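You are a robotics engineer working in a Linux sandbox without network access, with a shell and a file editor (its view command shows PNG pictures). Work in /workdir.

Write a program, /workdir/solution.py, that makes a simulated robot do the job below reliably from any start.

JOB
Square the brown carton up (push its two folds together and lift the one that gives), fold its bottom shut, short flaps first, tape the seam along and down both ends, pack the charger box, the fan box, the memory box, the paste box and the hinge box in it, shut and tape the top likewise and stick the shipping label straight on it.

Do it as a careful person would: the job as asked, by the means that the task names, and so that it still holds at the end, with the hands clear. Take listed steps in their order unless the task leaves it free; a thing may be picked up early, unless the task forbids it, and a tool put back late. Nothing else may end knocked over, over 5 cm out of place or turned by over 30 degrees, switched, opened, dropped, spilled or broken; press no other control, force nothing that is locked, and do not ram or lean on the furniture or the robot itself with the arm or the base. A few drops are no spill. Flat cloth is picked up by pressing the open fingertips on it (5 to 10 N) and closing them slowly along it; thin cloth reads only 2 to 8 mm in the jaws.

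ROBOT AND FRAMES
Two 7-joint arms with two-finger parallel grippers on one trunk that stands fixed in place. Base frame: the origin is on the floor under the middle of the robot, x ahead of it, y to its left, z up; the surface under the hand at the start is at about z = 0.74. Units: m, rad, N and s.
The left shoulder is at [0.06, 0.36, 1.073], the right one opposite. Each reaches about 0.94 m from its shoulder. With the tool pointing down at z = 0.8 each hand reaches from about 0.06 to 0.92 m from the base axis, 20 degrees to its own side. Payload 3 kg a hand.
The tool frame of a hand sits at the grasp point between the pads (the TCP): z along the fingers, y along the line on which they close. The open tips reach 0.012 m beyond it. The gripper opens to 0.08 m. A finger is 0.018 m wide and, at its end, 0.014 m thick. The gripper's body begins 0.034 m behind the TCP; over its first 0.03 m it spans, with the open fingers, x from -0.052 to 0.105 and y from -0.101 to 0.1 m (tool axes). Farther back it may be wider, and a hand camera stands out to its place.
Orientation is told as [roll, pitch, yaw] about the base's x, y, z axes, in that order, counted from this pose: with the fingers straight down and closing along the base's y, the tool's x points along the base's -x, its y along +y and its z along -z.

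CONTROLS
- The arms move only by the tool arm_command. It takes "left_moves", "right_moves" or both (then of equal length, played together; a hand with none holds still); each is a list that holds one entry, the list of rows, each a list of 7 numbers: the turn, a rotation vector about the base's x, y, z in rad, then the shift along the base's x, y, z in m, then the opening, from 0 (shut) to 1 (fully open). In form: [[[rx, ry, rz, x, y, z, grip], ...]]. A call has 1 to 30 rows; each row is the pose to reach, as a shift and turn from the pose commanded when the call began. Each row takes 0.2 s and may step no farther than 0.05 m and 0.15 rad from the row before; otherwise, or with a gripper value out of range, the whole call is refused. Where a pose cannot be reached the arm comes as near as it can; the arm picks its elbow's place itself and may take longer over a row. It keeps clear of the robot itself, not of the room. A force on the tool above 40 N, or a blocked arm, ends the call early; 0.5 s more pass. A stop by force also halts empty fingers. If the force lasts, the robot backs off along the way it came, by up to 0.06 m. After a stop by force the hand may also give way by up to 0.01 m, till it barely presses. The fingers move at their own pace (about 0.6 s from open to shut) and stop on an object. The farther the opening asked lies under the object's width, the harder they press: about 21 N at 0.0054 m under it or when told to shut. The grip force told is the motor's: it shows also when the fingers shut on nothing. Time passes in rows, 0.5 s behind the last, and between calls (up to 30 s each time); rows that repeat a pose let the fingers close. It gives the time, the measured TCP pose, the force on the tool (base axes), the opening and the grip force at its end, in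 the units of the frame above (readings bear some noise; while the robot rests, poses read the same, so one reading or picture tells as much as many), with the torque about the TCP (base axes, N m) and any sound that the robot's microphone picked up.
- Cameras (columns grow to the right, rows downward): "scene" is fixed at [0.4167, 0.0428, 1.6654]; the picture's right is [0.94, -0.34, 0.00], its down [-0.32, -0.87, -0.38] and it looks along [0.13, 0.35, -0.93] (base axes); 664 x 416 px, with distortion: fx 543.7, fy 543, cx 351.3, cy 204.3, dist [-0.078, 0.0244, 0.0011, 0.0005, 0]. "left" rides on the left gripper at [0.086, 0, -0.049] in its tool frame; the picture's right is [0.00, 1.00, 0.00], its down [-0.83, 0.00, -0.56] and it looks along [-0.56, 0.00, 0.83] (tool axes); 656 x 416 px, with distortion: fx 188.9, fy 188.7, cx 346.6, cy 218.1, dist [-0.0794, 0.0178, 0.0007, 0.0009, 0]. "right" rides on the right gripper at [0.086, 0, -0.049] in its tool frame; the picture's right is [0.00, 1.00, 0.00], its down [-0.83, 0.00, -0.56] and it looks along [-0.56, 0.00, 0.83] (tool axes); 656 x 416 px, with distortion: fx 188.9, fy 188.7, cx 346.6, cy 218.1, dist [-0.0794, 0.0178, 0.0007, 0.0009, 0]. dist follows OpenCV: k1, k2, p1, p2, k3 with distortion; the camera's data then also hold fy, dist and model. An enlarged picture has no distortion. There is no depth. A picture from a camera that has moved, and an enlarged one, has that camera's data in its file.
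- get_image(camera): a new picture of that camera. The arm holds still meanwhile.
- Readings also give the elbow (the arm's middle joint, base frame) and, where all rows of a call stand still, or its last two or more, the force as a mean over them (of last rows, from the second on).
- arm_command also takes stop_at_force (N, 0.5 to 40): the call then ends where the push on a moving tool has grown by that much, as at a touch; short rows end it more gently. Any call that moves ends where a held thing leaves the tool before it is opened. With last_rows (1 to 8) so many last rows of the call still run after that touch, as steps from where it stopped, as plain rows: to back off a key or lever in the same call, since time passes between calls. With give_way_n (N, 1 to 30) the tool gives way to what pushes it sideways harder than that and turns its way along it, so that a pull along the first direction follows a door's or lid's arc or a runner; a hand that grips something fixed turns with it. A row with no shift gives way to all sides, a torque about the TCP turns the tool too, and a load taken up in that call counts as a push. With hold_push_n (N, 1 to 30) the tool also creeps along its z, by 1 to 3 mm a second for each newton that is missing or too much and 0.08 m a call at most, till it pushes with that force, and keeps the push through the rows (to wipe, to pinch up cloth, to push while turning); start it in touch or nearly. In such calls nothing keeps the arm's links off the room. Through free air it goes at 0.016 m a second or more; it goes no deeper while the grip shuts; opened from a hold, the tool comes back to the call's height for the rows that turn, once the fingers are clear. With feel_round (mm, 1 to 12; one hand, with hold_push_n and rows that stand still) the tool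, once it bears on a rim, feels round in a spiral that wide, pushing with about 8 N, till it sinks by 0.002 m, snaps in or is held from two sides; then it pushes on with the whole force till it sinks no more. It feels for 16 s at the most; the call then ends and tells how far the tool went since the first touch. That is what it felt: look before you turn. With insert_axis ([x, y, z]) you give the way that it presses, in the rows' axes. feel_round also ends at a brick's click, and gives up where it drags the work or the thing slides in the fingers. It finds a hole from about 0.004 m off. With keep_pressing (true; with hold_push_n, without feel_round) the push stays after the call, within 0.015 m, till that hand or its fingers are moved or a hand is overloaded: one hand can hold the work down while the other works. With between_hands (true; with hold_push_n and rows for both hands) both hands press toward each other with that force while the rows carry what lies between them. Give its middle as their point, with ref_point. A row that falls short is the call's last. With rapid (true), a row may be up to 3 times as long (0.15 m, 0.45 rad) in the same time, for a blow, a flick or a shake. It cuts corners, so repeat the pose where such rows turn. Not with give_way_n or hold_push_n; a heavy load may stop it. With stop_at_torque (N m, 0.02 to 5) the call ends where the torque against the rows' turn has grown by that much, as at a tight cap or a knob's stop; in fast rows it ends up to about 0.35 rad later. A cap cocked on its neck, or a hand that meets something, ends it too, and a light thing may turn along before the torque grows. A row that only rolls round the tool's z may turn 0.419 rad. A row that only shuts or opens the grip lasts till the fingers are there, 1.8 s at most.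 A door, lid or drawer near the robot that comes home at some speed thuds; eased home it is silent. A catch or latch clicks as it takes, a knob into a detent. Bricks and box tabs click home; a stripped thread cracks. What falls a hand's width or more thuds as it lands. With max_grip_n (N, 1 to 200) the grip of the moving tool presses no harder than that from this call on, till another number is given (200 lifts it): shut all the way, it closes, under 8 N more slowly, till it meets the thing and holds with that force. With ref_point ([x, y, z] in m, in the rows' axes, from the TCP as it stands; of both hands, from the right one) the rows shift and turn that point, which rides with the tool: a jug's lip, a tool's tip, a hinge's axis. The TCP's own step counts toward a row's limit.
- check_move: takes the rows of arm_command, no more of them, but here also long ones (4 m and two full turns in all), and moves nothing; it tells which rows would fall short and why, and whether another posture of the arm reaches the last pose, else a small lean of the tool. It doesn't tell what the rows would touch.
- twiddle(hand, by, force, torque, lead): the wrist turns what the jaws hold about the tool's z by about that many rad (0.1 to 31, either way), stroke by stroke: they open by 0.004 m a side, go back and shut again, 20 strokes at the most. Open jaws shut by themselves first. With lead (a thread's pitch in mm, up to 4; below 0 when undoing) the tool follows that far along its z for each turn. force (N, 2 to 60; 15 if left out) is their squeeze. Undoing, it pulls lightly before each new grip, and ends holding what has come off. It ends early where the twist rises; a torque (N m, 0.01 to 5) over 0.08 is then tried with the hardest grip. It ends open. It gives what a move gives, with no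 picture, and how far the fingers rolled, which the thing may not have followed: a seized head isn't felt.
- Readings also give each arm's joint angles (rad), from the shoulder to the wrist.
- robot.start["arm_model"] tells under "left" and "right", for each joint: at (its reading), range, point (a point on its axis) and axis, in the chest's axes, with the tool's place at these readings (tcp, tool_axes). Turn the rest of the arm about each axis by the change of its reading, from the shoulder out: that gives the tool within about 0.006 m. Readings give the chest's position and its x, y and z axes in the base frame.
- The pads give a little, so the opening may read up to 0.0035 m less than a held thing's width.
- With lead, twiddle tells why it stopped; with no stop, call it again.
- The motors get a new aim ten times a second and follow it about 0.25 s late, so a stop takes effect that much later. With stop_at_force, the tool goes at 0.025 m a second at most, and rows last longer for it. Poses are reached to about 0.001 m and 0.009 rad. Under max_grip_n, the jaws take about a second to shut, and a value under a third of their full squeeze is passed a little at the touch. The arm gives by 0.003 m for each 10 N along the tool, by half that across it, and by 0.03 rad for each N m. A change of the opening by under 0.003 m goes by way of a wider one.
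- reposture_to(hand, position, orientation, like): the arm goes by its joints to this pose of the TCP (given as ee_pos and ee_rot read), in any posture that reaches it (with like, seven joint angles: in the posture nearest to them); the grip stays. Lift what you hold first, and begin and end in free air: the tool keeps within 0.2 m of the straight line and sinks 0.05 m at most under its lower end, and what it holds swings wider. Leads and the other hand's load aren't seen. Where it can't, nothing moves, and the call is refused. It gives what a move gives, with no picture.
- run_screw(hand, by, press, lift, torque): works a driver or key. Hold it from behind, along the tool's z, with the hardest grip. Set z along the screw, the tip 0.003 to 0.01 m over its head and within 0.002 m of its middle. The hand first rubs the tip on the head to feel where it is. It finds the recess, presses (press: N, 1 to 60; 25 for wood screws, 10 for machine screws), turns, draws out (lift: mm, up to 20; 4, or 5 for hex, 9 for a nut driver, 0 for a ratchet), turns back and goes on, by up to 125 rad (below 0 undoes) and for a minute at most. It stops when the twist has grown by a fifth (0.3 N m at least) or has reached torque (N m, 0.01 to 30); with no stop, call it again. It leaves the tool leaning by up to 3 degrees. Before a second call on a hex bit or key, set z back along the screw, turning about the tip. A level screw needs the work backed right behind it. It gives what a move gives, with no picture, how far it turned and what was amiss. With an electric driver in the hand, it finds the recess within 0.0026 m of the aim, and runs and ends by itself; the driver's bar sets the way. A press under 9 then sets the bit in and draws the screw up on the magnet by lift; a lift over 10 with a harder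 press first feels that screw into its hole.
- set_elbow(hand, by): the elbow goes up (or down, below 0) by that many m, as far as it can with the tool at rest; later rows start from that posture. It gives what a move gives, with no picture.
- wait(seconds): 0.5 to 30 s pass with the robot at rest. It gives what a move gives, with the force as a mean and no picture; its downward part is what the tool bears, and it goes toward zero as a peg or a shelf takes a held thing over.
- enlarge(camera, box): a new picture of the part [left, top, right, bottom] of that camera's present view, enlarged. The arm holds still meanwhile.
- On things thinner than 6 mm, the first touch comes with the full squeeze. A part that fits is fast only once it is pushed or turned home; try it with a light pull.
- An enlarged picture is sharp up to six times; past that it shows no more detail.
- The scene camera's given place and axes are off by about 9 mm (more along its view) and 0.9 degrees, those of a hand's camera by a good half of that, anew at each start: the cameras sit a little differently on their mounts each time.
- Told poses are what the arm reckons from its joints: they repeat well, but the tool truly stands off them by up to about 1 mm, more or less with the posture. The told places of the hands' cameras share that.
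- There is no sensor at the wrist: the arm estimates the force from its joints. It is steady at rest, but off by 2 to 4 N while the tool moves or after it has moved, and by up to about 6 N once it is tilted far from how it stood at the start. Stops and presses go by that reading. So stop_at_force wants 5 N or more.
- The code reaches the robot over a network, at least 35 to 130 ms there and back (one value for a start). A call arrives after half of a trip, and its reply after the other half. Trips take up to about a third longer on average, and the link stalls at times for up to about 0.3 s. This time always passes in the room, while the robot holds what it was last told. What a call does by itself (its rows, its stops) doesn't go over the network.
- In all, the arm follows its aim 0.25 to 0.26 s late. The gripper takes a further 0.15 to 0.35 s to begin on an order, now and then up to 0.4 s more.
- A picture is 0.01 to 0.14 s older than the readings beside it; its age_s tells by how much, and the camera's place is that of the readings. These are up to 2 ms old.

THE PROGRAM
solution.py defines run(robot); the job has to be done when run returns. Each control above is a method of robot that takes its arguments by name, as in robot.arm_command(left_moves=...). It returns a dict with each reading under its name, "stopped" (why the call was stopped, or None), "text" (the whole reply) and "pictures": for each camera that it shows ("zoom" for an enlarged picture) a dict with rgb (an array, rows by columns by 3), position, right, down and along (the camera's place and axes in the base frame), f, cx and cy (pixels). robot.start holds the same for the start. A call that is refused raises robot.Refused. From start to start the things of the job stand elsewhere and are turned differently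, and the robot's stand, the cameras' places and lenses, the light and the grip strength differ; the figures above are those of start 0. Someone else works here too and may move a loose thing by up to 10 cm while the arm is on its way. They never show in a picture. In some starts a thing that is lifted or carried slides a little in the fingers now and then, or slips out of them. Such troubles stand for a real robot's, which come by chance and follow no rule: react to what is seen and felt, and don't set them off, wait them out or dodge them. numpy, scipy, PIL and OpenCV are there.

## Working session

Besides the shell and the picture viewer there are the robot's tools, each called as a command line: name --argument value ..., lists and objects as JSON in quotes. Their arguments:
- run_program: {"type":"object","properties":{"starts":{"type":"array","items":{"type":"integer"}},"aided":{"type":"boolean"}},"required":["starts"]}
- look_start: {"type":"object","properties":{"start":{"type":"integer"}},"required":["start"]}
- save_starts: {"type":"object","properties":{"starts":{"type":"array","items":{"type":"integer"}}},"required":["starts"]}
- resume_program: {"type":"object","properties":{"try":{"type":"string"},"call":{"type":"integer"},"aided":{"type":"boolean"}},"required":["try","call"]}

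Start 0 reads:
time_s: 0.0
left_ee_pos: [0.4129, 0.4386, 0.9927]
left_ee_rot: [0.0, 0.0, 0.0]
left_force: [0.0, 0.0, 0.0]
left_ft_torque: [0.0, 0.0, 0.0]
left_opening: 0.0801
left_grasp_force: 0.0
left_joint angles: [-0.246, -0.468, 0.028, 2.763, 0.017, 0.848, -0.232]
left_elbow: [-0.0061, 0.3411, 1.392]
right_ee_pos: [0.482, 0.0557, 0.9907]
right_ee_rot: [0.0, 0.0, 0.0]
right_force: [0.0, 0.0, 0.0]
right_ft_torque: [0.0, 0.0, 0.0]
right_opening: 0.0801
right_grasp_force: 0.0
right_joint angles: [0.696, 0.216, 0.086, 2.002, -0.023, 0.923, 0.792]
right_elbow: [0.1689, -0.259, 1.3639]
chest position: [-0.0002, 0.0001, 1.073]
chest axes: [[1.0, 0.0, 0.0], [0.0, 1.0, 0.0], [0.0, 0.0, 1.0]]
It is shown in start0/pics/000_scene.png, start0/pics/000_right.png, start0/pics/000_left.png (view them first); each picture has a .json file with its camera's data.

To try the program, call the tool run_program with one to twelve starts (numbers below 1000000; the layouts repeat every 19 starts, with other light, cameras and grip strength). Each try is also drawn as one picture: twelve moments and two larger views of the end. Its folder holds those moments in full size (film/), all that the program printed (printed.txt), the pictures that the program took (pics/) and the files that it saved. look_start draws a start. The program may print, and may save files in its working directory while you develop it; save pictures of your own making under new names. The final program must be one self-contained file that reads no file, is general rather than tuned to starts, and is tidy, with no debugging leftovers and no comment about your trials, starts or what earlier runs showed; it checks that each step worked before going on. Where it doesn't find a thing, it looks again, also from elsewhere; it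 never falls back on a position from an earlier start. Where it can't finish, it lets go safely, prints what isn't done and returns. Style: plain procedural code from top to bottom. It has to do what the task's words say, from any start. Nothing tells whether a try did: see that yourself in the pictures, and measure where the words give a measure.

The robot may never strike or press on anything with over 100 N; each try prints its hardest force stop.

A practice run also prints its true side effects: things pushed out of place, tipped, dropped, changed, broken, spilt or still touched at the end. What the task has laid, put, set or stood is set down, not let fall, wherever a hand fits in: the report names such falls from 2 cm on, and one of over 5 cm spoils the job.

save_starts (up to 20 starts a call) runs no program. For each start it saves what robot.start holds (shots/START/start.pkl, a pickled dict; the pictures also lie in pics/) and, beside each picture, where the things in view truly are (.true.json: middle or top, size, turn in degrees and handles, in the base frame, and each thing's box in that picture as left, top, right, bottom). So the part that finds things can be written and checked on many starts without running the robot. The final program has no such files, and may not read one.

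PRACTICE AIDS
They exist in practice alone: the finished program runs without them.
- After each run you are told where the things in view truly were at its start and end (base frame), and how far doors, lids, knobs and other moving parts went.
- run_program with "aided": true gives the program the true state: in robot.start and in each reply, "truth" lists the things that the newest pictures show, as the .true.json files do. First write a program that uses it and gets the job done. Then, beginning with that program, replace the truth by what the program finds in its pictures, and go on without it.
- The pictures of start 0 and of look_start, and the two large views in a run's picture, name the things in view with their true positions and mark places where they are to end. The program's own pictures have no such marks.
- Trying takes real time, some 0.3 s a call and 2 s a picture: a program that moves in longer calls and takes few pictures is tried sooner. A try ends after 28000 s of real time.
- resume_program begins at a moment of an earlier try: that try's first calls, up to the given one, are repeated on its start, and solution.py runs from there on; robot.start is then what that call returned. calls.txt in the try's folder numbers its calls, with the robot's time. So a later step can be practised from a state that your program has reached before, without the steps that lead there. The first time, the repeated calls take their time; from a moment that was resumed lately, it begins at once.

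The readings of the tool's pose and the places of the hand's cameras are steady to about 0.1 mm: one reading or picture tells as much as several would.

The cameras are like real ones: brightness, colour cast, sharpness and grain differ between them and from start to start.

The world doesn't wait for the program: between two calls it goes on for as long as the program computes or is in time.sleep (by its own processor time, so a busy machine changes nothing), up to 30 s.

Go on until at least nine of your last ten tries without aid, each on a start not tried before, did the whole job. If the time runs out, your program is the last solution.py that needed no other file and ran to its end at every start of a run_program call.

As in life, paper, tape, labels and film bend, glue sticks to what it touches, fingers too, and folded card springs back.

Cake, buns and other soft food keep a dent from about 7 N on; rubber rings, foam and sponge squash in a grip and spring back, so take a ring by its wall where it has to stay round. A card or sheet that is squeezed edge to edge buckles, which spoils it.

```bash
cd /workdir; ls -laR . | head -50; cat start0/pics/*.json; nproc; free -g; python3 -V
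```

```text
.:
total 16
drwxr-xr-x  4 agent agent 4096 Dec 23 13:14 .
drwxr-xr-x 22 root  root  4096 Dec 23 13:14 ..
drwxr-xr-x  2 agent agent 4096 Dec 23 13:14 pics
drwxr-xr-x  3 agent agent 4096 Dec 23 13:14 start0

./pics:
total 8
drwxr-xr-x 2 agent agent 4096 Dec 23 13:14 .
drwxr-xr-x 4 agent agent 4096 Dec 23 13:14 ..

./start0:
total 12
drwxr-xr-x 3 agent agent 4096 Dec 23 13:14 .
drwxr-xr-x 4 agent agent 4096 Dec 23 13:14 ..
drwxr-xr-x 2 agent agent 4096 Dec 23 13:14 pics

./start0/pics:
total 1184
drwxr-xr-x 2 agent agent   4096 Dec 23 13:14 .
drwxr-xr-x 3 agent agent   4096 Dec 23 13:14 ..
-rw-r--r-- 1 agent agent    273 Jan  1  1970 000_left.json
-rw-r--r-- 1 agent agent 411482 Jan  1  1970 000_left.png
-rw-r--r-- 1 agent agent    274 Jan  1  1970 000_right.json
-rw-r--r-- 1 agent agent 360486 Jan  1  1970 000_right.png
-rw-r--r-- 1 agent agent    275 Jan  1  1970 000_scene.json
-rw-r--r-- 1 agent agent 412621 Jan  1  1970 000_scene.png
{"position": [0.326, 0.4385, 1.0429], "right": [-0.0008, 1.0, -0.0004], "down": [0.8277, 0.0009, 0.5612], "along": [0.5612, 0.0001, -0.8277], "f": 188.9, "cx": 346.6, "cy": 218.1, "fy": 188.7, "dist": [-0.0794, 0.0178, 0.0007, 0.0009, 0], "model": "radial", "age_s": 0.015}{"position": [0.3963, 0.0553, 1.0399], "right": [-0.0013, 1.0, -0.0002], "down": [0.8275, 0.0011, 0.5614], "along": [0.5614, 0.0005, -0.8275], "f": 188.9, "cx": 346.6, "cy": 218.1, "fy": 188.7, "dist": [-0.0794, 0.0178, 0.0007, 0.0009, 0], "model": "radial", "age_s": 0.043}{"position": [0.4167, 0.0428, 1.6654], "right": [0.9391, -0.3437, 0.0], "down": [-0.3182, -0.8695, -0.3777], "along": [0.1298, 0.3547, -0.9259], "f": 543.7, "cx": 351.3, "cy": 204.3, "fy": 543.0, "dist": [-0.078, 0.0244, 0.0011, 0.0005, 0], "model": "radial", "age_s": 0.083}2
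               total        used        free      shared  buff/cache   available
Mem:               3           0           3           0           0           3
Swap:              0           0           0
Python 3.13.15
```

View /workdir/start0/pics/000_scene.png

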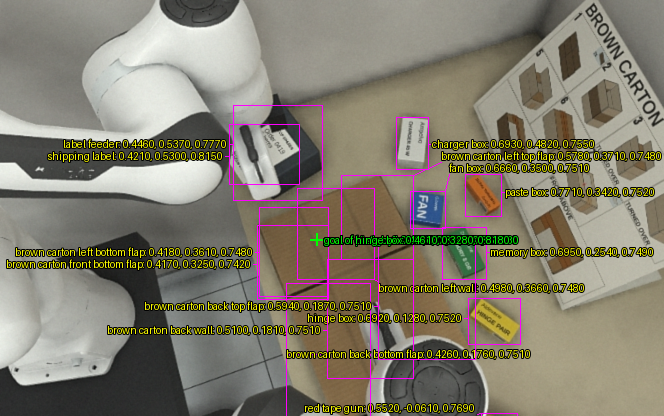

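View /workdir/start0/pics/000_right.png

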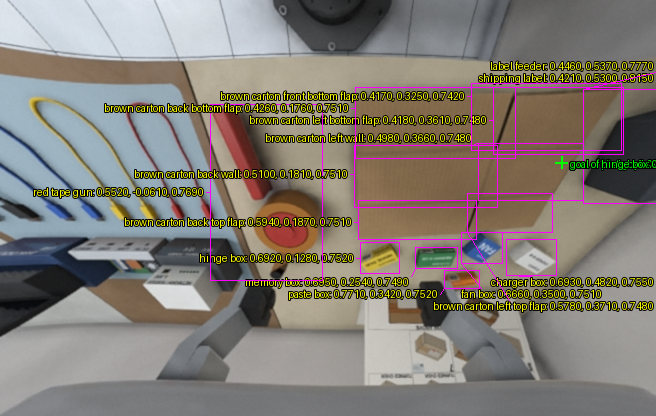

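View /workdir/start0/pics/000_left.png

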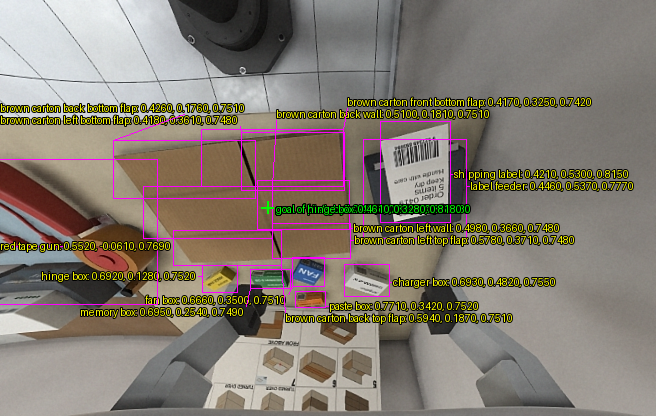

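save_starts --starts '[0,1,2,3,4,5,6,7,8,9,10,11,12,13,14,15,16,17,18]'

```text
shots/0: start.pkl, pics/000_scene.true.json, pics/000_right.true.json, pics/000_left.true.json
shots/1: start.pkl, pics/000_scene.true.json, pics/000_right.true.json, pics/000_left.true.json
shots/2: start.pkl, pics/000_scene.true.json, pics/000_right.true.json, pics/000_left.true.json
shots/3: start.pkl, pics/000_scene.true.json, pics/000_right.true.json, pics/000_left.true.json
shots/4: start.pkl, pics/000_scene.true.json, pics/000_right.true.json, pics/000_left.true.json
shots/5: start.pkl, pics/000_scene.true.json, pics/000_right.true.json, pics/000_left.true.json
shots/6: start.pkl, pics/000_scene.true.json, pics/000_right.true.json, pics/000_left.true.json
shots/7: start.pkl, pics/000_scene.true.json, pics/000_right.true.json, pics/000_left.true.json
shots/8: start.pkl, pics/000_scene.true.json, pics/000_right.true.json, pics/000_left.true.json
shots/9: start.pkl, pics/000_scene.true.json, pics/000_right.true.json, pics/000_left.true.json
shots/10: start.pkl, pics/000_scene.true.json, pics/000_right.true.json, pics/000_left.true.json
shots/11: start.pkl, pics/000_scene.true.json, pics/000_right.true.json, pics/000_left.true.json
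shots/12: start.pkl, pics/000_scene.true.json, pics/000_right.true.json, pics/000_left.true.json
shots/13: start.pkl, pics/000_scene.true.json, pics/000_right.true.json, pics/000_left.true.json
shots/14: start.pkl, pics/000_scene.true.json, pics/000_right.true.json, pics/000_left.true.json
shots/15: start.pkl, pics/000_scene.true.json, pics/000_right.true.json, pics/000_left.true.json
shots/16: start.pkl, pics/000_scene.true.json, pics/000_right.true.json, pics/000_left.true.json
shots/17: start.pkl, pics/000_scene.true.json, pics/000_right.true.json, pics/000_left.true.json
shots/18: start.pkl, pics/000_scene.true.json, pics/000_right.true.json, pics/000_left.true.json
```

```bash
cd /workdir; ls -la shots/0 shots/0/pics; cat shots/0/pics/000_scene.true.json; echo; cat shots/0/pics/000_right.true.json; echo; python3 -c "
import pickle
d=pickle.load(open('shots/0/start.pkl','rb'))
for k,v in d.items():
    if k=='pictures':
        for c,p in v.items(): print(c,{a:(b if a!='rgb' else b.shape) for a,b in p.items()})
    else: print(k,':',v)
"; pip list 2>/dev/null
```

```text
shots/0:
total 2428
drwxr-xr-x  3 agent agent    4096 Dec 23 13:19 .
drwxr-xr-x 21 agent agent    4096 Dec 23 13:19 ..
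drwxr-xr-x  2 agent agent    4096 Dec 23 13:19 pics
-rw-r--r--  1 agent agent 2470980 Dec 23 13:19 start.pkl

shots/0/pics:
total 1144
drwxr-xr-x 2 agent agent   4096 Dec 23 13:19 .
drwxr-xr-x 3 agent agent   4096 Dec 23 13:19 ..
-rw-r--r-- 1 agent agent    273 Jan  1  1970 000_left.json
-rw-r--r-- 1 agent agent 398796 Jan  1  1970 000_left.png
-rw-r--r-- 1 agent agent   3235 Jan  1  1970 000_left.true.json
-rw-r--r-- 1 agent agent    274 Jan  1  1970 000_right.json
-rw-r--r-- 1 agent agent 339822 Jan  1  1970 000_right.png
-rw-r--r-- 1 agent agent   3231 Jan  1  1970 000_right.true.json
-rw-r--r-- 1 agent agent    275 Jan  1  1970 000_scene.json
-rw-r--r-- 1 agent agent 395993 Jan  1  1970 000_scene.png
-rw-r--r-- 1 agent agent   3235 Jan  1  1970 000_scene.true.json
{"time_s": 0.0, "things": [{"name": "charger box", "centre": [0.693, 0.482, 0.755], "size": [0.09, 0.048, 0.03], "yaw": -118.0, "tilt": 0, "foot_top_z": [0.74, 0.77], "box": [396, 117, 428, 169]}, {"name": "brown carton inside", "top": [0.461, 0.328, 0.818], "size": [0.208, 0.138], "yaw": -86.0}, {"name": "fan box", "centre": [0.666, 0.35, 0.751], "size": [0.055, 0.055, 0.022], "yaw": -119.0, "tilt": 0, "foot_top_z": [0.74, 0.762], "box": [410, 191, 445, 228]}, {"name": "memory box", "centre": [0.695, 0.254, 0.749], "size": [0.08, 0.042, 0.018], "yaw": -87.0, "tilt": 0, "foot_top_z": [0.74, 0.758], "box": [442, 227, 486, 279]}, {"name": "paste box", "centre": [0.771, 0.342, 0.752], "size": [0.07, 0.026, 0.024], "yaw": 101.0, "tilt": 0, "foot_top_z": [0.74, 0.764], "box": [465, 174, 501, 216]}, {"name": "hinge box", "centre": [0.692, 0.128, 0.752], "size": [0.075, 0.034, 0.024], "yaw": -57.0, "tilt": 0, "foot_top_z": [0.74, 0.764], "box": [468, 298, 520, 344]}, {"name": "shipping label", "centre": [0.421, 0.53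, 0.815], "size": [0.076, 0.114, 0.0], "yaw": -75.0, "tilt": 0, "foot_top_z": [0.814, 0.816], "box": [229, 124, 299, 184]}, {"name": "label feeder", "centre": [0.446, 0.537, 0.777], "size": [0.12, 0.118, 0.075], "yaw": -75.0, "tilt": 0, "foot_top_z": [0.74, 0.815], "box": [233, 105, 322, 200]}, {"name": "brown carton left bottom flap", "centre": [0.418, 0.361, 0.748], "handles": [[0.39, 0.335, 0.749]], "moves": "turns", "axis": [0.06, -1.0, 0.03], "pivot": [0.457, 0.363, 0.748], "now": 0.0, "shut_open": [90.0, 0.0], "box": [259, 207, 328, 296]}, {"name": "red tape gun", "centre": [0.552, -0.061, 0.769], "size": [0.307, 0.125, 0.058], "yaw": 10.0, "tilt": 0, "foot_top_z": [0.74, 0.798], "handles": [[0.463, -0.094, 0.769]], "box": [481, 413, 517, 430]}, {"name": "brown carton left wall", "centre": [0.498, 0.366, 0.748], "moves": "turns", "axis": [-1.0, -0.06, 0.0], "pivot": [0.503, 0.291, 0.749], "now": 2.0, "shut_open": [90.0, 0.0], "box": [297, 188, 374, 279]}, {"name": "brown carton back wall", "centre": [0.51, 0.181, 0.751], "moves": "turns", "axis": [-1.0, -0.06, 0.0], "pivot": [0.517, 0.071, 0.749], "now": 178.0, "shut_open": [90.0, 0.0], "box": [327, 259, 413, 378]}, {"name": "brown carton back bottom flap", "centre": [0.426, 0.176, 0.751], "handles": [[0.399, 0.138, 0.751]], "moves": "turns", "axis": [0.06, -1.0, 0.0], "pivot": [0.465, 0.178, 0.751], "now": 0.0, "shut_open": [90.0, 0.0], "box": [286, 283, 370, 419]}, {"name": "brown carton front bottom flap", "centre": [0.417, 0.325, 0.742], "handles": [[0.385, 0.359, 0.742]], "moves": "turns", "axis": [-0.06, 1.0, 0.0], "pivot": [0.455, 0.328, 0.742], "now": 0.0, "shut_open": [90.0, 0.0], "box": [257, 225, 328, 299]}, {"name": "brown carton back top flap", "centre": [0.594, 0.187, 0.751], "handles": [[0.623, 0.188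, 0.751]], "moves": "turns", "axis": [-0.06, 1.0, 0.0], "pivot": [0.556, 0.184, 0.751], "now": 0.0, "shut_open": [90.0, 0.0], "box": [378, 244, 475, 359]}, {"name": "brown carton left top flap", "centre": [0.578, 0.371, 0.748], "handles": [[0.608, 0.373, 0.748]], "moves": "turns", "axis": [-0.06, 1.0, -0.03], "pivot": [0.54, 0.368, 0.748], "now": 0.0, "shut_open": [90.0, 0.0], "box": [341, 175, 413, 259]}]}
{"time_s": 0.0, "things": [{"name": "charger box", "centre": [0.693, 0.482, 0.755], "size": [0.09, 0.048, 0.03], "yaw": -118.0, "tilt": 0, "foot_top_z": [0.74, 0.77], "box": [506, 239, 556, 275]}, {"name": "brown carton inside", "top": [0.461, 0.328, 0.818], "size": [0.208, 0.138], "yaw": -86.0}, {"name": "fan box", "centre": [0.666, 0.35, 0.751], "size": [0.055, 0.055, 0.022], "yaw": -119.0, "tilt": 0, "foot_top_z": [0.74, 0.762], "box": [461, 232, 502, 263]}, {"name": "memory box", "centre": [0.695, 0.254, 0.749], "size": [0.08, 0.042, 0.018], "yaw": -87.0, "tilt": 0, "foot_top_z": [0.74, 0.758], "box": [415, 247, 457, 268]}, {"name": "paste box", "centre": [0.771, 0.342, 0.752], "size": [0.07, 0.026, 0.024], "yaw": 101.0, "tilt": 0, "foot_top_z": [0.74, 0.764], "box": [444, 270, 479, 288]}, {"name": "hinge box", "centre": [0.692, 0.128, 0.752], "size": [0.075, 0.034, 0.024], "yaw": -57.0, "tilt": 0, "foot_top_z": [0.74, 0.764], "box": [360, 242, 399, 273]}, {"name": "shipping label", "centre": [0.421, 0.53, 0.815], "size": [0.076, 0.114, 0.0], "yaw": -75.0, "tilt": 0, "foot_top_z": [0.814, 0.816], "box": [679, 147, 723, 183]}, {"name": "label feeder", "centre": [0.446, 0.537, 0.777], "size": [0.12, 0.118, 0.075], "yaw": -75.0, "tilt": 0, "foot_top_z": [0.74, 0.815], "box": [583, 89, 732, 203]}, {"name": "brown carton left bottom flap", "centre": [0.418, 0.361, 0.748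], "handles": [[0.39, 0.335, 0.749]], "moves": "turns", "axis": [0.06, -1.0, 0.03], "pivot": [0.457, 0.363, 0.748], "now": 0.0, "shut_open": [90.0, 0.0], "box": [493, 87, 623, 154]}, {"name": "red tape gun", "centre": [0.552, -0.061, 0.769], "size": [0.307, 0.125, 0.058], "yaw": 10.0, "tilt": 0, "foot_top_z": [0.74, 0.798], "handles": [[0.463, -0.094, 0.769]], "box": [210, 104, 322, 280]}, {"name": "brown carton left wall", "centre": [0.498, 0.366, 0.748], "moves": "turns", "axis": [-1.0, -0.06, 0.0], "pivot": [0.503, 0.291, 0.749], "now": 2.0, "shut_open": [90.0, 0.0], "box": [478, 143, 583, 200]}, {"name": "brown carton back wall", "centre": [0.51, 0.181, 0.751], "moves": "turns", "axis": [-1.0, -0.06, 0.0], "pivot": [0.517, 0.071, 0.749], "now": 178.0, "shut_open": [90.0, 0.0], "box": [354, 145, 497, 207]}, {"name": "brown carton back bottom flap", "centre": [0.426, 0.176, 0.751], "handles": [[0.399, 0.138, 0.751]], "moves": "turns", "axis": [0.06, -1.0, 0.0], "pivot": [0.465, 0.178, 0.751], "now": 0.0, "shut_open": [90.0, 0.0], "box": [355, 87, 515, 158]}, {"name": "brown carton front bottom flap", "centre": [0.417, 0.325, 0.742], "handles": [[0.385, 0.359, 0.742]], "moves": "turns", "axis": [-0.06, 1.0, 0.0], "pivot": [0.455, 0.328, 0.742], "now": 0.0, "shut_open": [90.0, 0.0], "box": [471, 83, 621, 150]}, {"name": "brown carton back top flap", "centre": [0.594, 0.187, 0.751], "handles": [[0.623, 0.188, 0.751]], "moves": "turns", "axis": [-0.06, 1.0, 0.0], "pivot": [0.556, 0.184, 0.751], "now": 0.0, "shut_open": [90.0, 0.0], "box": [358, 200, 476, 239]}, {"name": "brown carton left top flap", "centre": [0.578, 0.371, 0.748], "handles": [[0.608, 0.373, 0.748]], "moves": "turns", "axis": [-0.06, 1.0, -0.03], "pivot": [0.54, 0.368, 0.748], "now": 0.0, "shut_open": [90.0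, 0.0], "box": [467, 193, 552, 232]}]}
stopped : None
text : time_s: 0.0
left_ee_pos: [0.4129, 0.4386, 0.9927]
left_ee_rot: [0.0, 0.0, 0.0]
left_force: [0.0, 0.0, 0.0]
left_ft_torque: [0.0, 0.0, 0.0]
left_opening: 0.0801
left_grasp_force: 0.0
left_joint angles: [-0.246, -0.468, 0.028, 2.763, 0.017, 0.848, -0.232]
left_elbow: [-0.0061, 0.3411, 1.392]
right_ee_pos: [0.482, 0.0557, 0.9907]
right_ee_rot: [0.0, 0.0, 0.0]
right_force: [0.0, 0.0, 0.0]
right_ft_torque: [0.0, 0.0, 0.0]
right_opening: 0.0801
right_grasp_force: 0.0
right_joint angles: [0.696, 0.216, 0.086, 2.002, -0.023, 0.923, 0.792]
right_elbow: [0.1689, -0.259, 1.3639]
chest position: [-0.0002, 0.0001, 1.073]
chest axes: [[1.0, 0.0, 0.0], [0.0, 1.0, 0.0], [0.0, 0.0, 1.0]]
time_s : 0.0
left_ee_pos : [0.4129, 0.4386, 0.9927]
left_ee_rot : [0.0, 0.0, 0.0]
left_force : [0.0, 0.0, 0.0]
left_ft_torque : [0.0, 0.0, 0.0]
left_opening : 0.0801
left_grasp_force : 0.0
left_joint angles : [-0.246, -0.468, 0.028, 2.763, 0.017, 0.848, -0.232]
left_elbow : [-0.0061, 0.3411, 1.392]
right_ee_pos : [0.482, 0.0557, 0.9907]
right_ee_rot : [0.0, 0.0, 0.0]
right_force : [0.0, 0.0, 0.0]
right_ft_torque : [0.0, 0.0, 0.0]
right_opening : 0.0801
right_grasp_force : 0.0
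right_joint angles : [0.696, 0.216, 0.086, 2.002, -0.023, 0.923, 0.792]
right_elbow : [0.1689, -0.259, 1.3639]
chest position : [-0.0002, 0.0001, 1.073]
chest axes : [[1.0, 0.0, 0.0], [0.0, 1.0, 0.0], [0.0, 0.0, 1.0]]
scene {'position': array([0.4167, 0.0428, 1.6654]), 'right': array([ 0.9391, -0.3437,  0.    ]), 'down': array([-0.3182, -0.8695, -0.3777]), 'along': array([ 0.1298,  0.3547, -0.9259]), 'f': 543.7, 'cx': 351.3, 'cy': 204.3, 'fy': 543.0, 'dist': array([-0.078 ,  0.0244,  0.0011,  0.0005,  0.    ]), 'model': 'radial', 'age_s': 0.083, 'rgb': (416, 664, 3)}
right {'position': array([0.3963, 0.0553, 1.0399]), 'right': array([-1.3e-03,  1.0e+00, -2.0e-04]), 'down': array([0.8275, 0.0011, 0.5614]), 'along': array([ 5.614e-01,  5.000e-04, -8.275e-01]), 'f': 188.9, 'cx': 346.6, 'cy': 218.1, 'fy': 188.7, 'dist': array([-0.0794,  0.0178,  0.0007,  0.0009,  0.    ]), 'model': 'radial', 'age_s': 0.043, 'rgb': (416, 656, 3)}
left {'position': array([0.326 , 0.4385, 1.0429]), 'right': array([-8.e-04,  1.e+00, -4.e-04]), 'down': array([0.8277, 0.0009, 0.5612]), 'along': array([ 5.612e-01,  1.000e-04, -8.277e-01]), 'f': 188.9, 'cx': 346.6, 'cy': 218.1, 'fy': 188.7, 'dist': array([-0.0794,  0.0178,  0.0007,  0.0009,  0.    ]), 'model': 'radial', 'age_s': 0.015, 'rgb': (416, 656, 3)}
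arm_model : {'left': {'at': [-0.24627, -0.46775, 0.0288, 2.76198, 0.01728, 0.84753, -0.23195], 'range': [[-2.86234, 2.86234], [-1.72788, 1.72788], [-2.86234, 2.86234], [0.10472, 3.03687], [-2.86234, 2.86234], [-0.57596, 3.12414], [-3.64774, 2.07694]], 'point': [[0.06, 0.36, 0.0], [0.06, 0.36, 0.0], [-0.0782, 0.3253, 0.2821], [-0.0062, 0.3409, 0.3192], [0.3273, 0.4183, 0.1268], [0.3273, 0.4183, 0.1268], [0.4129, 0.4385, 0.0198]], 'axis': [[0.0, 0.0, -1.0], [-0.2438, 0.9698, 0.0], [0.4372, 0.1099, -0.8926], [-0.2188, 0.9757, 0.013], [-0.7293, -0.1724, 0.6621], [-0.23, 0.9732, 0.0], [0.0004, 0.0001, 1.0]], 'slides': [False, False, False, False, False, False, False], 'tcp': [0.4129, 0.4385, -0.0802], 'tool_axes': [[-1.0, -0.0001, 0.0004], [-0.0001, 1.0, -0.0001], [-0.0004, -0.0001, -1.0]]}, 'right': {'at': [0.69691, 0.21694, 0.08482, 2.00277, -0.02269, 0.92276, 0.7929], 'range': [[-2.86234, 2.86234], [-1.72788, 1.72788], [-2.86234, 2.86234], [0.10472, 3.03687], [-2.86234, 2.86234], [-0.57596, 3.12414], [-3.64774, 2.07694]], 'point': [[0.06, -0.36, 0.0], [0.06, -0.36, 0.0], [0.1122, -0.3163, 0.3086], [0.1692, -0.2594, 0.2909], [0.4202, -0.007, 0.1248], [0.4202, -0.007, 0.1248], [0.4819, 0.0557, 0.0178]], 'axis': [[0.0, 0.0, 1.0], [-0.6419, 0.7668, 0.0], [0.1651, 0.1382, 0.9765], [-0.7031, 0.7109, 0.0183], [0.5591, 0.5684, -0.6036], [-0.7128, 0.7014, 0.0002], [-0.0002, 0.0001, -1.0]], 'slides': [False, False, False, False, False, False, False], 'tcp': [0.4819, 0.0557, -0.0822], 'tool_axes': [[-1.0, -0.0006, 0.0002], [-0.0006, 1.0, 0.0001], [-0.0002, 0.0001, -1.0]]}}
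```

```bash
cd /workdir; python3 -c "
import json,pickle
for s in range(19):
    d=pickle.load(open(f'shots/{s}/start.pkl','rb'))
    print('==',s,d['left_ee_pos'],d['right_ee_pos'],d['chest position'],d['pictures']['scene']['position'],d['pictures']['scene']['along'])
    T={}
    for c in ['scene','left','right']:
        for t in json.load(open(f'shots/{s}/pics/000_{c}.true.json'))['things']: T[t['name']]=t
    for n,t in T.items():
        if 'flap' in n: continue
        print('  ',n,t.get('centre',t.get('top')),t.get('size'),t.get('yaw'),t.get('pivot',''),t.get('axis',''),t.get('handles',''))
" | head -150; python3 -c "import cv2,scipy,numpy;print(cv2.__version__,scipy.__version__,numpy.__version__)"; python3 -c "import matplotlib"; python3 -c "import mujoco"
```

```text
== 0 [0.4129, 0.4386, 0.9927] [0.482, 0.0557, 0.9907] [-0.0002, 0.0001, 1.073] [0.4167 0.0428 1.6654] [ 0.1298  0.3547 -0.9259]
   charger box [0.693, 0.482, 0.755] [0.09, 0.048, 0.03] -118.0   
   brown carton inside [0.461, 0.328, 0.818] [0.208, 0.138] -86.0   
   fan box [0.666, 0.35, 0.751] [0.055, 0.055, 0.022] -119.0   
   memory box [0.695, 0.254, 0.749] [0.08, 0.042, 0.018] -87.0   
   paste box [0.771, 0.342, 0.752] [0.07, 0.026, 0.024] 101.0   
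   hinge box [0.692, 0.128, 0.752] [0.075, 0.034, 0.024] -57.0   
   shipping label [0.421, 0.53, 0.815] [0.076, 0.114, 0.0] -75.0   
   label feeder [0.446, 0.537, 0.777] [0.12, 0.118, 0.075] -75.0   
   red tape gun [0.552, -0.061, 0.769] [0.307, 0.125, 0.058] 10.0   [[0.463, -0.094, 0.769]]
   brown carton left wall [0.498, 0.366, 0.748] None None [0.503, 0.291, 0.749] [-1.0, -0.06, 0.0] 
   brown carton back wall [0.51, 0.181, 0.751] None None [0.517, 0.071, 0.749] [-1.0, -0.06, 0.0] 
== 1 [0.3926, 0.4327, 1.0857] [0.6519, 0.011, 1.015] [-0.0001, 0.0001, 1.0729] [0.211  0.2145 1.6917] [ 0.3374 -0.0337 -0.9408]
   charger box [0.722, 0.395, 0.755] [0.09, 0.048, 0.03] 28.0   
   brown carton inside [0.473, 0.215, 0.818] [0.208, 0.138] -90.0   
   fan box [0.698, 0.235, 0.751] [0.055, 0.055, 0.022] -88.0   
   memory box [0.698, 0.135, 0.749] [0.08, 0.042, 0.018] -89.0   
   paste box [0.659, 0.029, 0.752] [0.07, 0.026, 0.024] -92.0   
   hinge box [0.731, -0.008, 0.752] [0.075, 0.034, 0.024] -15.0   
   shipping label [0.523, 0.44, 0.815] [0.076, 0.114, 0.0] -90.0   
   brown carton back wall [0.513, 0.065, 0.751] None None [0.513, -0.045, 0.749] [-1.0, 0.0, 0.0] 
   red tape gun [0.552, -0.161, 0.769] [0.307, 0.125, 0.058] 10.0   [[0.463, -0.194, 0.769]]
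   carton leaflet [0.897, 0.14, 0.873] [0.42, 0.193, 0.265] -90.0   
   label feeder [0.549, 0.44, 0.777] [0.12, 0.118, 0.075] -90.0   
   brown carton left wall [0.513, 0.25, 0.748] None None [0.513, 0.175, 0.749] [-1.0, 0.0, 0.0] 
== 2 [0.4865, 0.4108, 0.9954] [0.5543, -0.0368, 1.0142] [-0.0001, -0.0001, 1.0729] [-0.377  -1.8506  2.312 ] [ 0.3669  0.7539 -0.545 ]
   brown carton [0.536, 0.194, 0.742] [0.22, 0.091, 0.004] -106.0   
   charger box [0.722, 0.459, 0.755] [0.09, 0.048, 0.03] 0.0   
   brown carton inside [0.498, 0.205, 0.818] [0.208, 0.138] -106.0   
   fan box [0.756, 0.162, 0.751] [0.055, 0.055, 0.022] -39.0   
   memory box [0.677, 0.376, 0.749] [0.08, 0.042, 0.018] 98.0   
   paste box [0.765, 0.035, 0.752] [0.07, 0.026, 0.024] -91.0   
   hinge box [0.678, -0.002, 0.752] [0.075, 0.034, 0.024] -13.0   
   shipping label [0.486, 0.436, 0.815] [0.076, 0.114, 0.0] -115.0   
   label feeder [0.51, 0.425, 0.777] [0.12, 0.118, 0.075] -115.0   
   red tape gun [0.552, -0.161, 0.769] [0.307, 0.125, 0.058] 10.0   [[0.463, -0.194, 0.769]]
   brown carton back wall [0.494, 0.05, 0.751] None None [0.463, -0.056, 0.749] [-0.96, 0.28, 0.0] 
   brown carton left wall [0.546, 0.227, 0.748] None None [0.525, 0.155, 0.749] [-0.96, 0.28, 0.0] 
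== 3 [0.4165, 0.4317, 1.0022] [0.4045, -0.0689, 1.0849] [0.0, 0.0, 1.0729] [0.3814 0.4046 1.7547] [ 0.3116 -0.2361 -0.9204]
   charger box [0.721, 0.431, 0.755] [0.09, 0.048, 0.03] 147.0   
   brown carton inside [0.519, 0.195, 0.818] [0.208, 0.138] -99.0   
   fan box [0.741, 0.263, 0.751] [0.055, 0.055, 0.022] -81.0   
   memory box [0.741, 0.159, 0.749] [0.08, 0.042, 0.018] 110.0   
   paste box [0.749, 0.045, 0.752] [0.07, 0.026, 0.024] 50.0   
   hinge box [0.87, -0.048, 0.752] [0.075, 0.034, 0.024] -116.0   
   shipping label [0.527, 0.425, 0.815] [0.076, 0.114, 0.0] -103.0   
   label feeder [0.552, 0.419, 0.777] [0.12, 0.118, 0.075] -103.0   
   brown carton left wall [0.564, 0.224, 0.748] None None [0.552, 0.15, 0.749] [-0.99, 0.16, 0.0] 
   brown carton back wall [0.535, 0.041, 0.751] None None [0.517, -0.067, 0.749] [-0.99, 0.16, 0.0] 
   red tape gun [0.602, -0.161, 0.769] [0.307, 0.125, 0.058] 10.0   [[0.513, -0.194, 0.769]]
== 4 [0.443, 0.3493, 1.0694] [0.5847, -0.0081, 1.0094] [0.0, 0.0001, 1.0731] [0.3064 0.1568 1.7002] [ 0.3041  0.0265 -0.9523]
   charger box [0.719, 0.427, 0.755] [0.09, 0.048, 0.03] -117.0   
   brown carton inside [0.523, 0.215, 0.818] [0.208, 0.138] -90.0   
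   fan box [0.748, 0.235, 0.751] [0.055, 0.055, 0.022] -88.0   
   memory box [0.798, 0.144, 0.749] [0.08, 0.042, 0.018] 82.0   
   paste box [0.777, 0.043, 0.752] [0.07, 0.026, 0.024] -27.0   
   hinge box [0.733, 0.304, 0.752] [0.075, 0.034, 0.024] 160.0   
   shipping label [0.573, 0.44, 0.815] [0.076, 0.114, 0.0] -90.0   
   brown carton back wall [0.563, 0.065, 0.751] None None [0.563, -0.045, 0.749] [-1.0, 0.0, 0.0] 
   red tape gun [0.602, -0.161, 0.769] [0.307, 0.125, 0.058] 10.0   [[0.513, -0.194, 0.769]]
   label feeder [0.599, 0.44, 0.777] [0.12, 0.118, 0.075] -90.0   
   brown carton left wall [0.563, 0.25, 0.748] None None [0.563, 0.175, 0.749] [-1.0, 0.0, 0.0] 
== 5 [0.3337, 0.4499, 1.0478] [0.5142, 0.0319, 0.9888] [-0.0, 0.0001, 1.0729] [ 0.1956 -0.7731  1.5409] [ 0.2459  0.7686 -0.5906]
   brown carton [0.365, 0.233, 0.742] [0.22, 0.091, 0.004] -77.0   
   charger box [0.582, 0.419, 0.755] [0.09, 0.048, 0.03] 109.0   
   brown carton inside [0.326, 0.224, 0.818] [0.208, 0.138] -77.0   
   fan box [0.623, 0.301, 0.751] [0.055, 0.055, 0.022] 170.0   
   memory box [0.551, 0.234, 0.749] [0.08, 0.042, 0.018] -85.0   
   paste box [0.651, 0.159, 0.752] [0.07, 0.026, 0.024] 90.0   
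   hinge box [0.64, 0.059, 0.752] [0.075, 0.034, 0.024] 50.0   
   shipping label [0.411, 0.455, 0.815] [0.076, 0.114, 0.0] -92.0   
   red tape gun [0.452, -0.111, 0.769] [0.307, 0.125, 0.058] 10.0   [[0.363, -0.144, 0.769]]
   brown carton right wall [0.405, 0.052, 0.744] None None [0.389, 0.125, 0.743] [-0.98, -0.22, 0.0] 
   brown carton back wall [0.398, 0.086, 0.751] None None [0.422, -0.021, 0.749] [-0.98, -0.22, 0.0] 
   label feeder [0.437, 0.454, 0.777] [0.12, 0.118, 0.075] -92.0   
== 6 [0.4595, 0.4111, 1.0658] [0.4835, -0.0366, 1.0037] [-0.0, -0.0001, 1.0731] [0.3243 0.0474 1.6896] [ 0.2577  0.156  -0.9535]
   charger box [0.682, 0.391, 0.755] [0.09, 0.048, 0.03] 0.0   
   brown carton inside [0.476, 0.176, 0.818] [0.208, 0.138] -111.0   
   fan box [0.726, 0.243, 0.751] [0.055, 0.055, 0.022] -53.0   
   memory box [0.694, 0.128, 0.749] [0.08, 0.042, 0.018] -86.0   
   paste box [0.756, 0.124, 0.752] [0.07, 0.026, 0.024] -90.0   
   hinge box [0.661, 0.012, 0.752] [0.075, 0.034, 0.024] -23.0   
   shipping label [0.45, 0.432, 0.815] [0.076, 0.114, 0.0] -99.0   
   brown carton back wall [0.459, 0.022, 0.751] None None [0.42, -0.081, 0.749] [-0.93, 0.36, 0.0] 
   red tape gun [0.552, -0.161, 0.769] [0.307, 0.125, 0.058] 10.0   [[0.463, -0.194, 0.769]]
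   label feeder [0.475, 0.428, 0.777] [0.12, 0.118, 0.075] -99.0   
   brown carton left wall [0.526, 0.195, 0.748] None None [0.499, 0.125, 0.749] [-0.93, 0.36, 0.0] 
== 7 [0.4415, 0.3854, 1.0096] [0.4808, -0.0616, 0.9906] [0.0002, 0.0001, 1.073] [ 0.1632 -0.7092  1.5463] [ 0.335   0.7358 -0.5885]
   brown carton [0.536, 0.172, 0.742] [0.22, 0.091, 0.004] -77.0   
   charger box [0.628, 0.446, 0.755] [0.09, 0.048, 0.03] -50.0   
   brown carton inside [0.497, 0.164, 0.818] [0.208, 0.138] -77.0   
   fan box [0.752, 0.233, 0.751] [0.055, 0.055, 0.022] -162.0   
   memory box [0.698, 0.135, 0.749] [0.08, 0.042, 0.018] -89.0   
   paste box [0.765, 0.103, 0.752] [0.07, 0.026, 0.024] 90.0   
   hinge box [0.766, 0.0, 0.752] [0.075, 0.034, 0.024] 84.0   
   shipping label [0.416, 0.42, 0.815] [0.076, 0.114, 0.0] -100.0   
   label feeder [0.442, 0.415, 0.777] [0.12, 0.118, 0.075] -100.0   
   red tape gun [0.552, -0.161, 0.769] [0.307, 0.125, 0.058] 10.0   [[0.463, -0.194, 0.769]]
   brown carton back wall [0.569, 0.026, 0.751] None None [0.592, -0.081, 0.749] [-0.98, -0.22, 0.0] 
== 8 [0.4899, 0.4318, 1.0289] [0.4828, -0.0496, 0.9993] [-0.0001, 0.0, 1.073] [0.3427 0.1529 1.7925] [ 0.1644 -0.0236 -0.9861]
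   brown carton [0.487, 0.204, 0.742] [0.22, 0.091, 0.004] -96.0   
   charger box [0.661, 0.237, 0.755] [0.09, 0.048, 0.03] 88.0   
   brown carton inside [0.448, 0.208, 0.818] [0.208, 0.138] -96.0   
   fan box [0.733, 0.195, 0.751] [0.055, 0.055, 0.022] -175.0   
   memory box [0.712, 0.11, 0.749] [0.08, 0.042, 0.018] -15.0   
   paste box [0.711, 0.033, 0.752] [0.07, 0.026, 0.024] 3.0   
   hinge box [0.71, -0.023, 0.752] [0.075, 0.034, 0.024] -13.0   
   shipping label [0.551, 0.442, 0.815] [0.076, 0.114, 0.0] -103.0   
   label feeder [0.576, 0.436, 0.777] [0.12, 0.118, 0.075] -103.0   
   brown carton back wall [0.472, 0.054, 0.751] None None [0.46, -0.055, 0.749] [-0.99, 0.11, 0.0] 
   red tape gun [0.552, -0.161, 0.769] [0.307, 0.125, 0.058] 10.0   [[0.463, -0.194, 0.769]]
   brown carton left wall [0.491, 0.238, 0.748] None None [0.483, 0.164, 0.749] [-0.99, 0.11, 0.0] 
== 9 [0.4559, 0.4375, 0.9806] [0.4831, 0.044, 0.9821] [-0.0002, 0.0, 1.0731] [0.3194 0.2256 1.7296] [ 0.2485 -0.0401 -0.9678]
   charger box [0.69, 0.435, 0.755] [0.09, 0.048, 0.03] -115.0   
   brown carton inside [0.484, 0.294, 0.818] [0.208, 0.138] -102.0   
   fan box [0.716, 0.255, 0.751] [0.055, 0.055, 0.022] -127.0   
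   memory box [0.684, 0.166, 0.749] [0.08, 0.042, 0.018] 9.0   
   paste box [0.692, 0.085, 0.752] [0.07, 0.026, 0.024] -24.0   
   hinge box [0.741, 0.016, 0.752] [0.075, 0.034, 0.024] 1.0   
   shipping label [0.541, 0.493, 0.815] [0.076, 0.114, 0.0] -96.0   
   label feeder [0.566, 0.491, 0.777] [0.12, 0.118, 0.075] -96.0   
   brown carton back wall [0.492, 0.139, 0.751] None None [0.468, 0.031, 0.749] [-0.98, 0.21, 0.0] 
   brown carton left wall [0.53, 0.32, 0.748] None None [0.515, 0.246, 0.749] [-0.98, 0.21, 0.0] 
   red tape gun [0.552, -0.111, 0.769] [0.307, 0.125, 0.058] 10.0   [[0.463, -0.144, 0.769]]
== 10 [0.3822, 0.4086, 0.9928] [0.5956, -0.004, 1.0038] [0.0, -0.0001, 1.073] [0.304  0.1709 1.7231] [ 0.2168  0.0014 -0.9762]
   brown carton [0.47, 0.203, 0.742] [0.22, 0.091, 0.004] -75.0   
   charger box [0.746, 0.383, 0.755] [0.09, 0.048, 0.03] 171.0   
   brown carton inside [0.432, 0.193, 0.818] [0.208, 0.138] -75.0   
   fan box [0.692, 0.241, 0.751] [0.055, 0.055, 0.022] -162.0   
   memory box [0.726, 0.135, 0.749] [0.08, 0.042, 0.018] -178.0   
   paste box [0.654, 0.109, 0.752] [0.07, 0.026, 0.024] -91.0   
   hinge box [0.761, 0.04, 0.752] [0.075, 0.034, 0.024] 13.0   
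   shipping label [0.438, 0.447, 0.815] [0.076, 0.114, 0.0] -86.0   
   label feeder [0.464, 0.449, 0.777] [0.12, 0.118, 0.075] -86.0   
   brown carton back wall [0.509, 0.058, 0.751] None None [0.537, -0.048, 0.749] [-0.97, -0.26, 0.0] 
   red tape gun [0.552, -0.161, 0.769] [0.307, 0.125, 0.058] 10.0   [[0.463, -0.194, 0.769]]
   brown carton left wall [0.461, 0.237, 0.748] None None [0.48, 0.165, 0.749] [-0.97, -0.26, 0.0] 
== 11 [0.4068, 0.3993, 1.058] [0.485, 0.021, 1.0584] [-0.0, 0.0001, 1.0731] [ 0.352  -0.3825  1.4084] [ 0.2252  0.7097 -0.6675]
   charger box [0.74, 0.43, 0.755] [0.09, 0.048, 0.03] -105.0   
   brown carton inside [0.481, 0.251, 0.818] [0.208, 0.138] -94.0   
   fan box [0.718, 0.297, 0.751] [0.055, 0.055, 0.022] -64.0   
   memory box [0.769, 0.175, 0.749] [0.08, 0.042, 0.018] -79.0   
   paste box [0.736, 0.087, 0.752] [0.07, 0.026, 0.024] 26.0   
   hinge box [0.716, 0.016, 0.752] [0.075, 0.034, 0.024] -9.0   
   shipping label [0.587, 0.506, 0.815] [0.076, 0.114, 0.0] -104.0   
   brown carton right wall [0.507, 0.063, 0.744] None None [0.513, 0.138, 0.743] [-1.0, 0.07, 0.0] 
   brown carton back wall [0.51, 0.098, 0.751] None None [0.502, -0.011, 0.749] [-1.0, 0.07, 0.0] 
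   red tape gun [0.602, -0.111, 0.769] [0.307, 0.125, 0.058] 10.0   [[0.513, -0.144, 0.769]]
== 12 [0.3407, 0.4937, 1.0854] [0.5135, 0.0238, 1.0079] [0.0001, -0.0, 1.073] [0.3051 0.2478 1.7544] [ 0.1524 -0.0063 -0.9883]
   brown carton [0.43, 0.241, 0.742] [0.22, 0.091, 0.004] -92.0   
4.12.0 1.16.1 2.3.5Exception ignored on flushing sys.stdout:
BrokenPipeError: [Errno 32] Broken pipe
Traceback (most recent call last):
  File "<string>", line 1, in <module>
    import matplotlib
ModuleNotFoundError: No module named 'matplotlib'
```

```bash
cd /workdir; mkdir -p v; python3 -c "
import cv2,numpy as np
ims=[cv2.imread(f'shots/{s}/pics/000_scene.png') for s in range(19)]
ims=[cv2.resize(i,(664,416)) for i in ims]
for k in range(2):
    rows=[np.hstack(ims[k*9+r*3:k*9+r*3+3]) for r in range(3)]
    cv2.imwrite(f'v/scenes{k}.png',np.vstack(rows))
"
```

```text
(no output)
```

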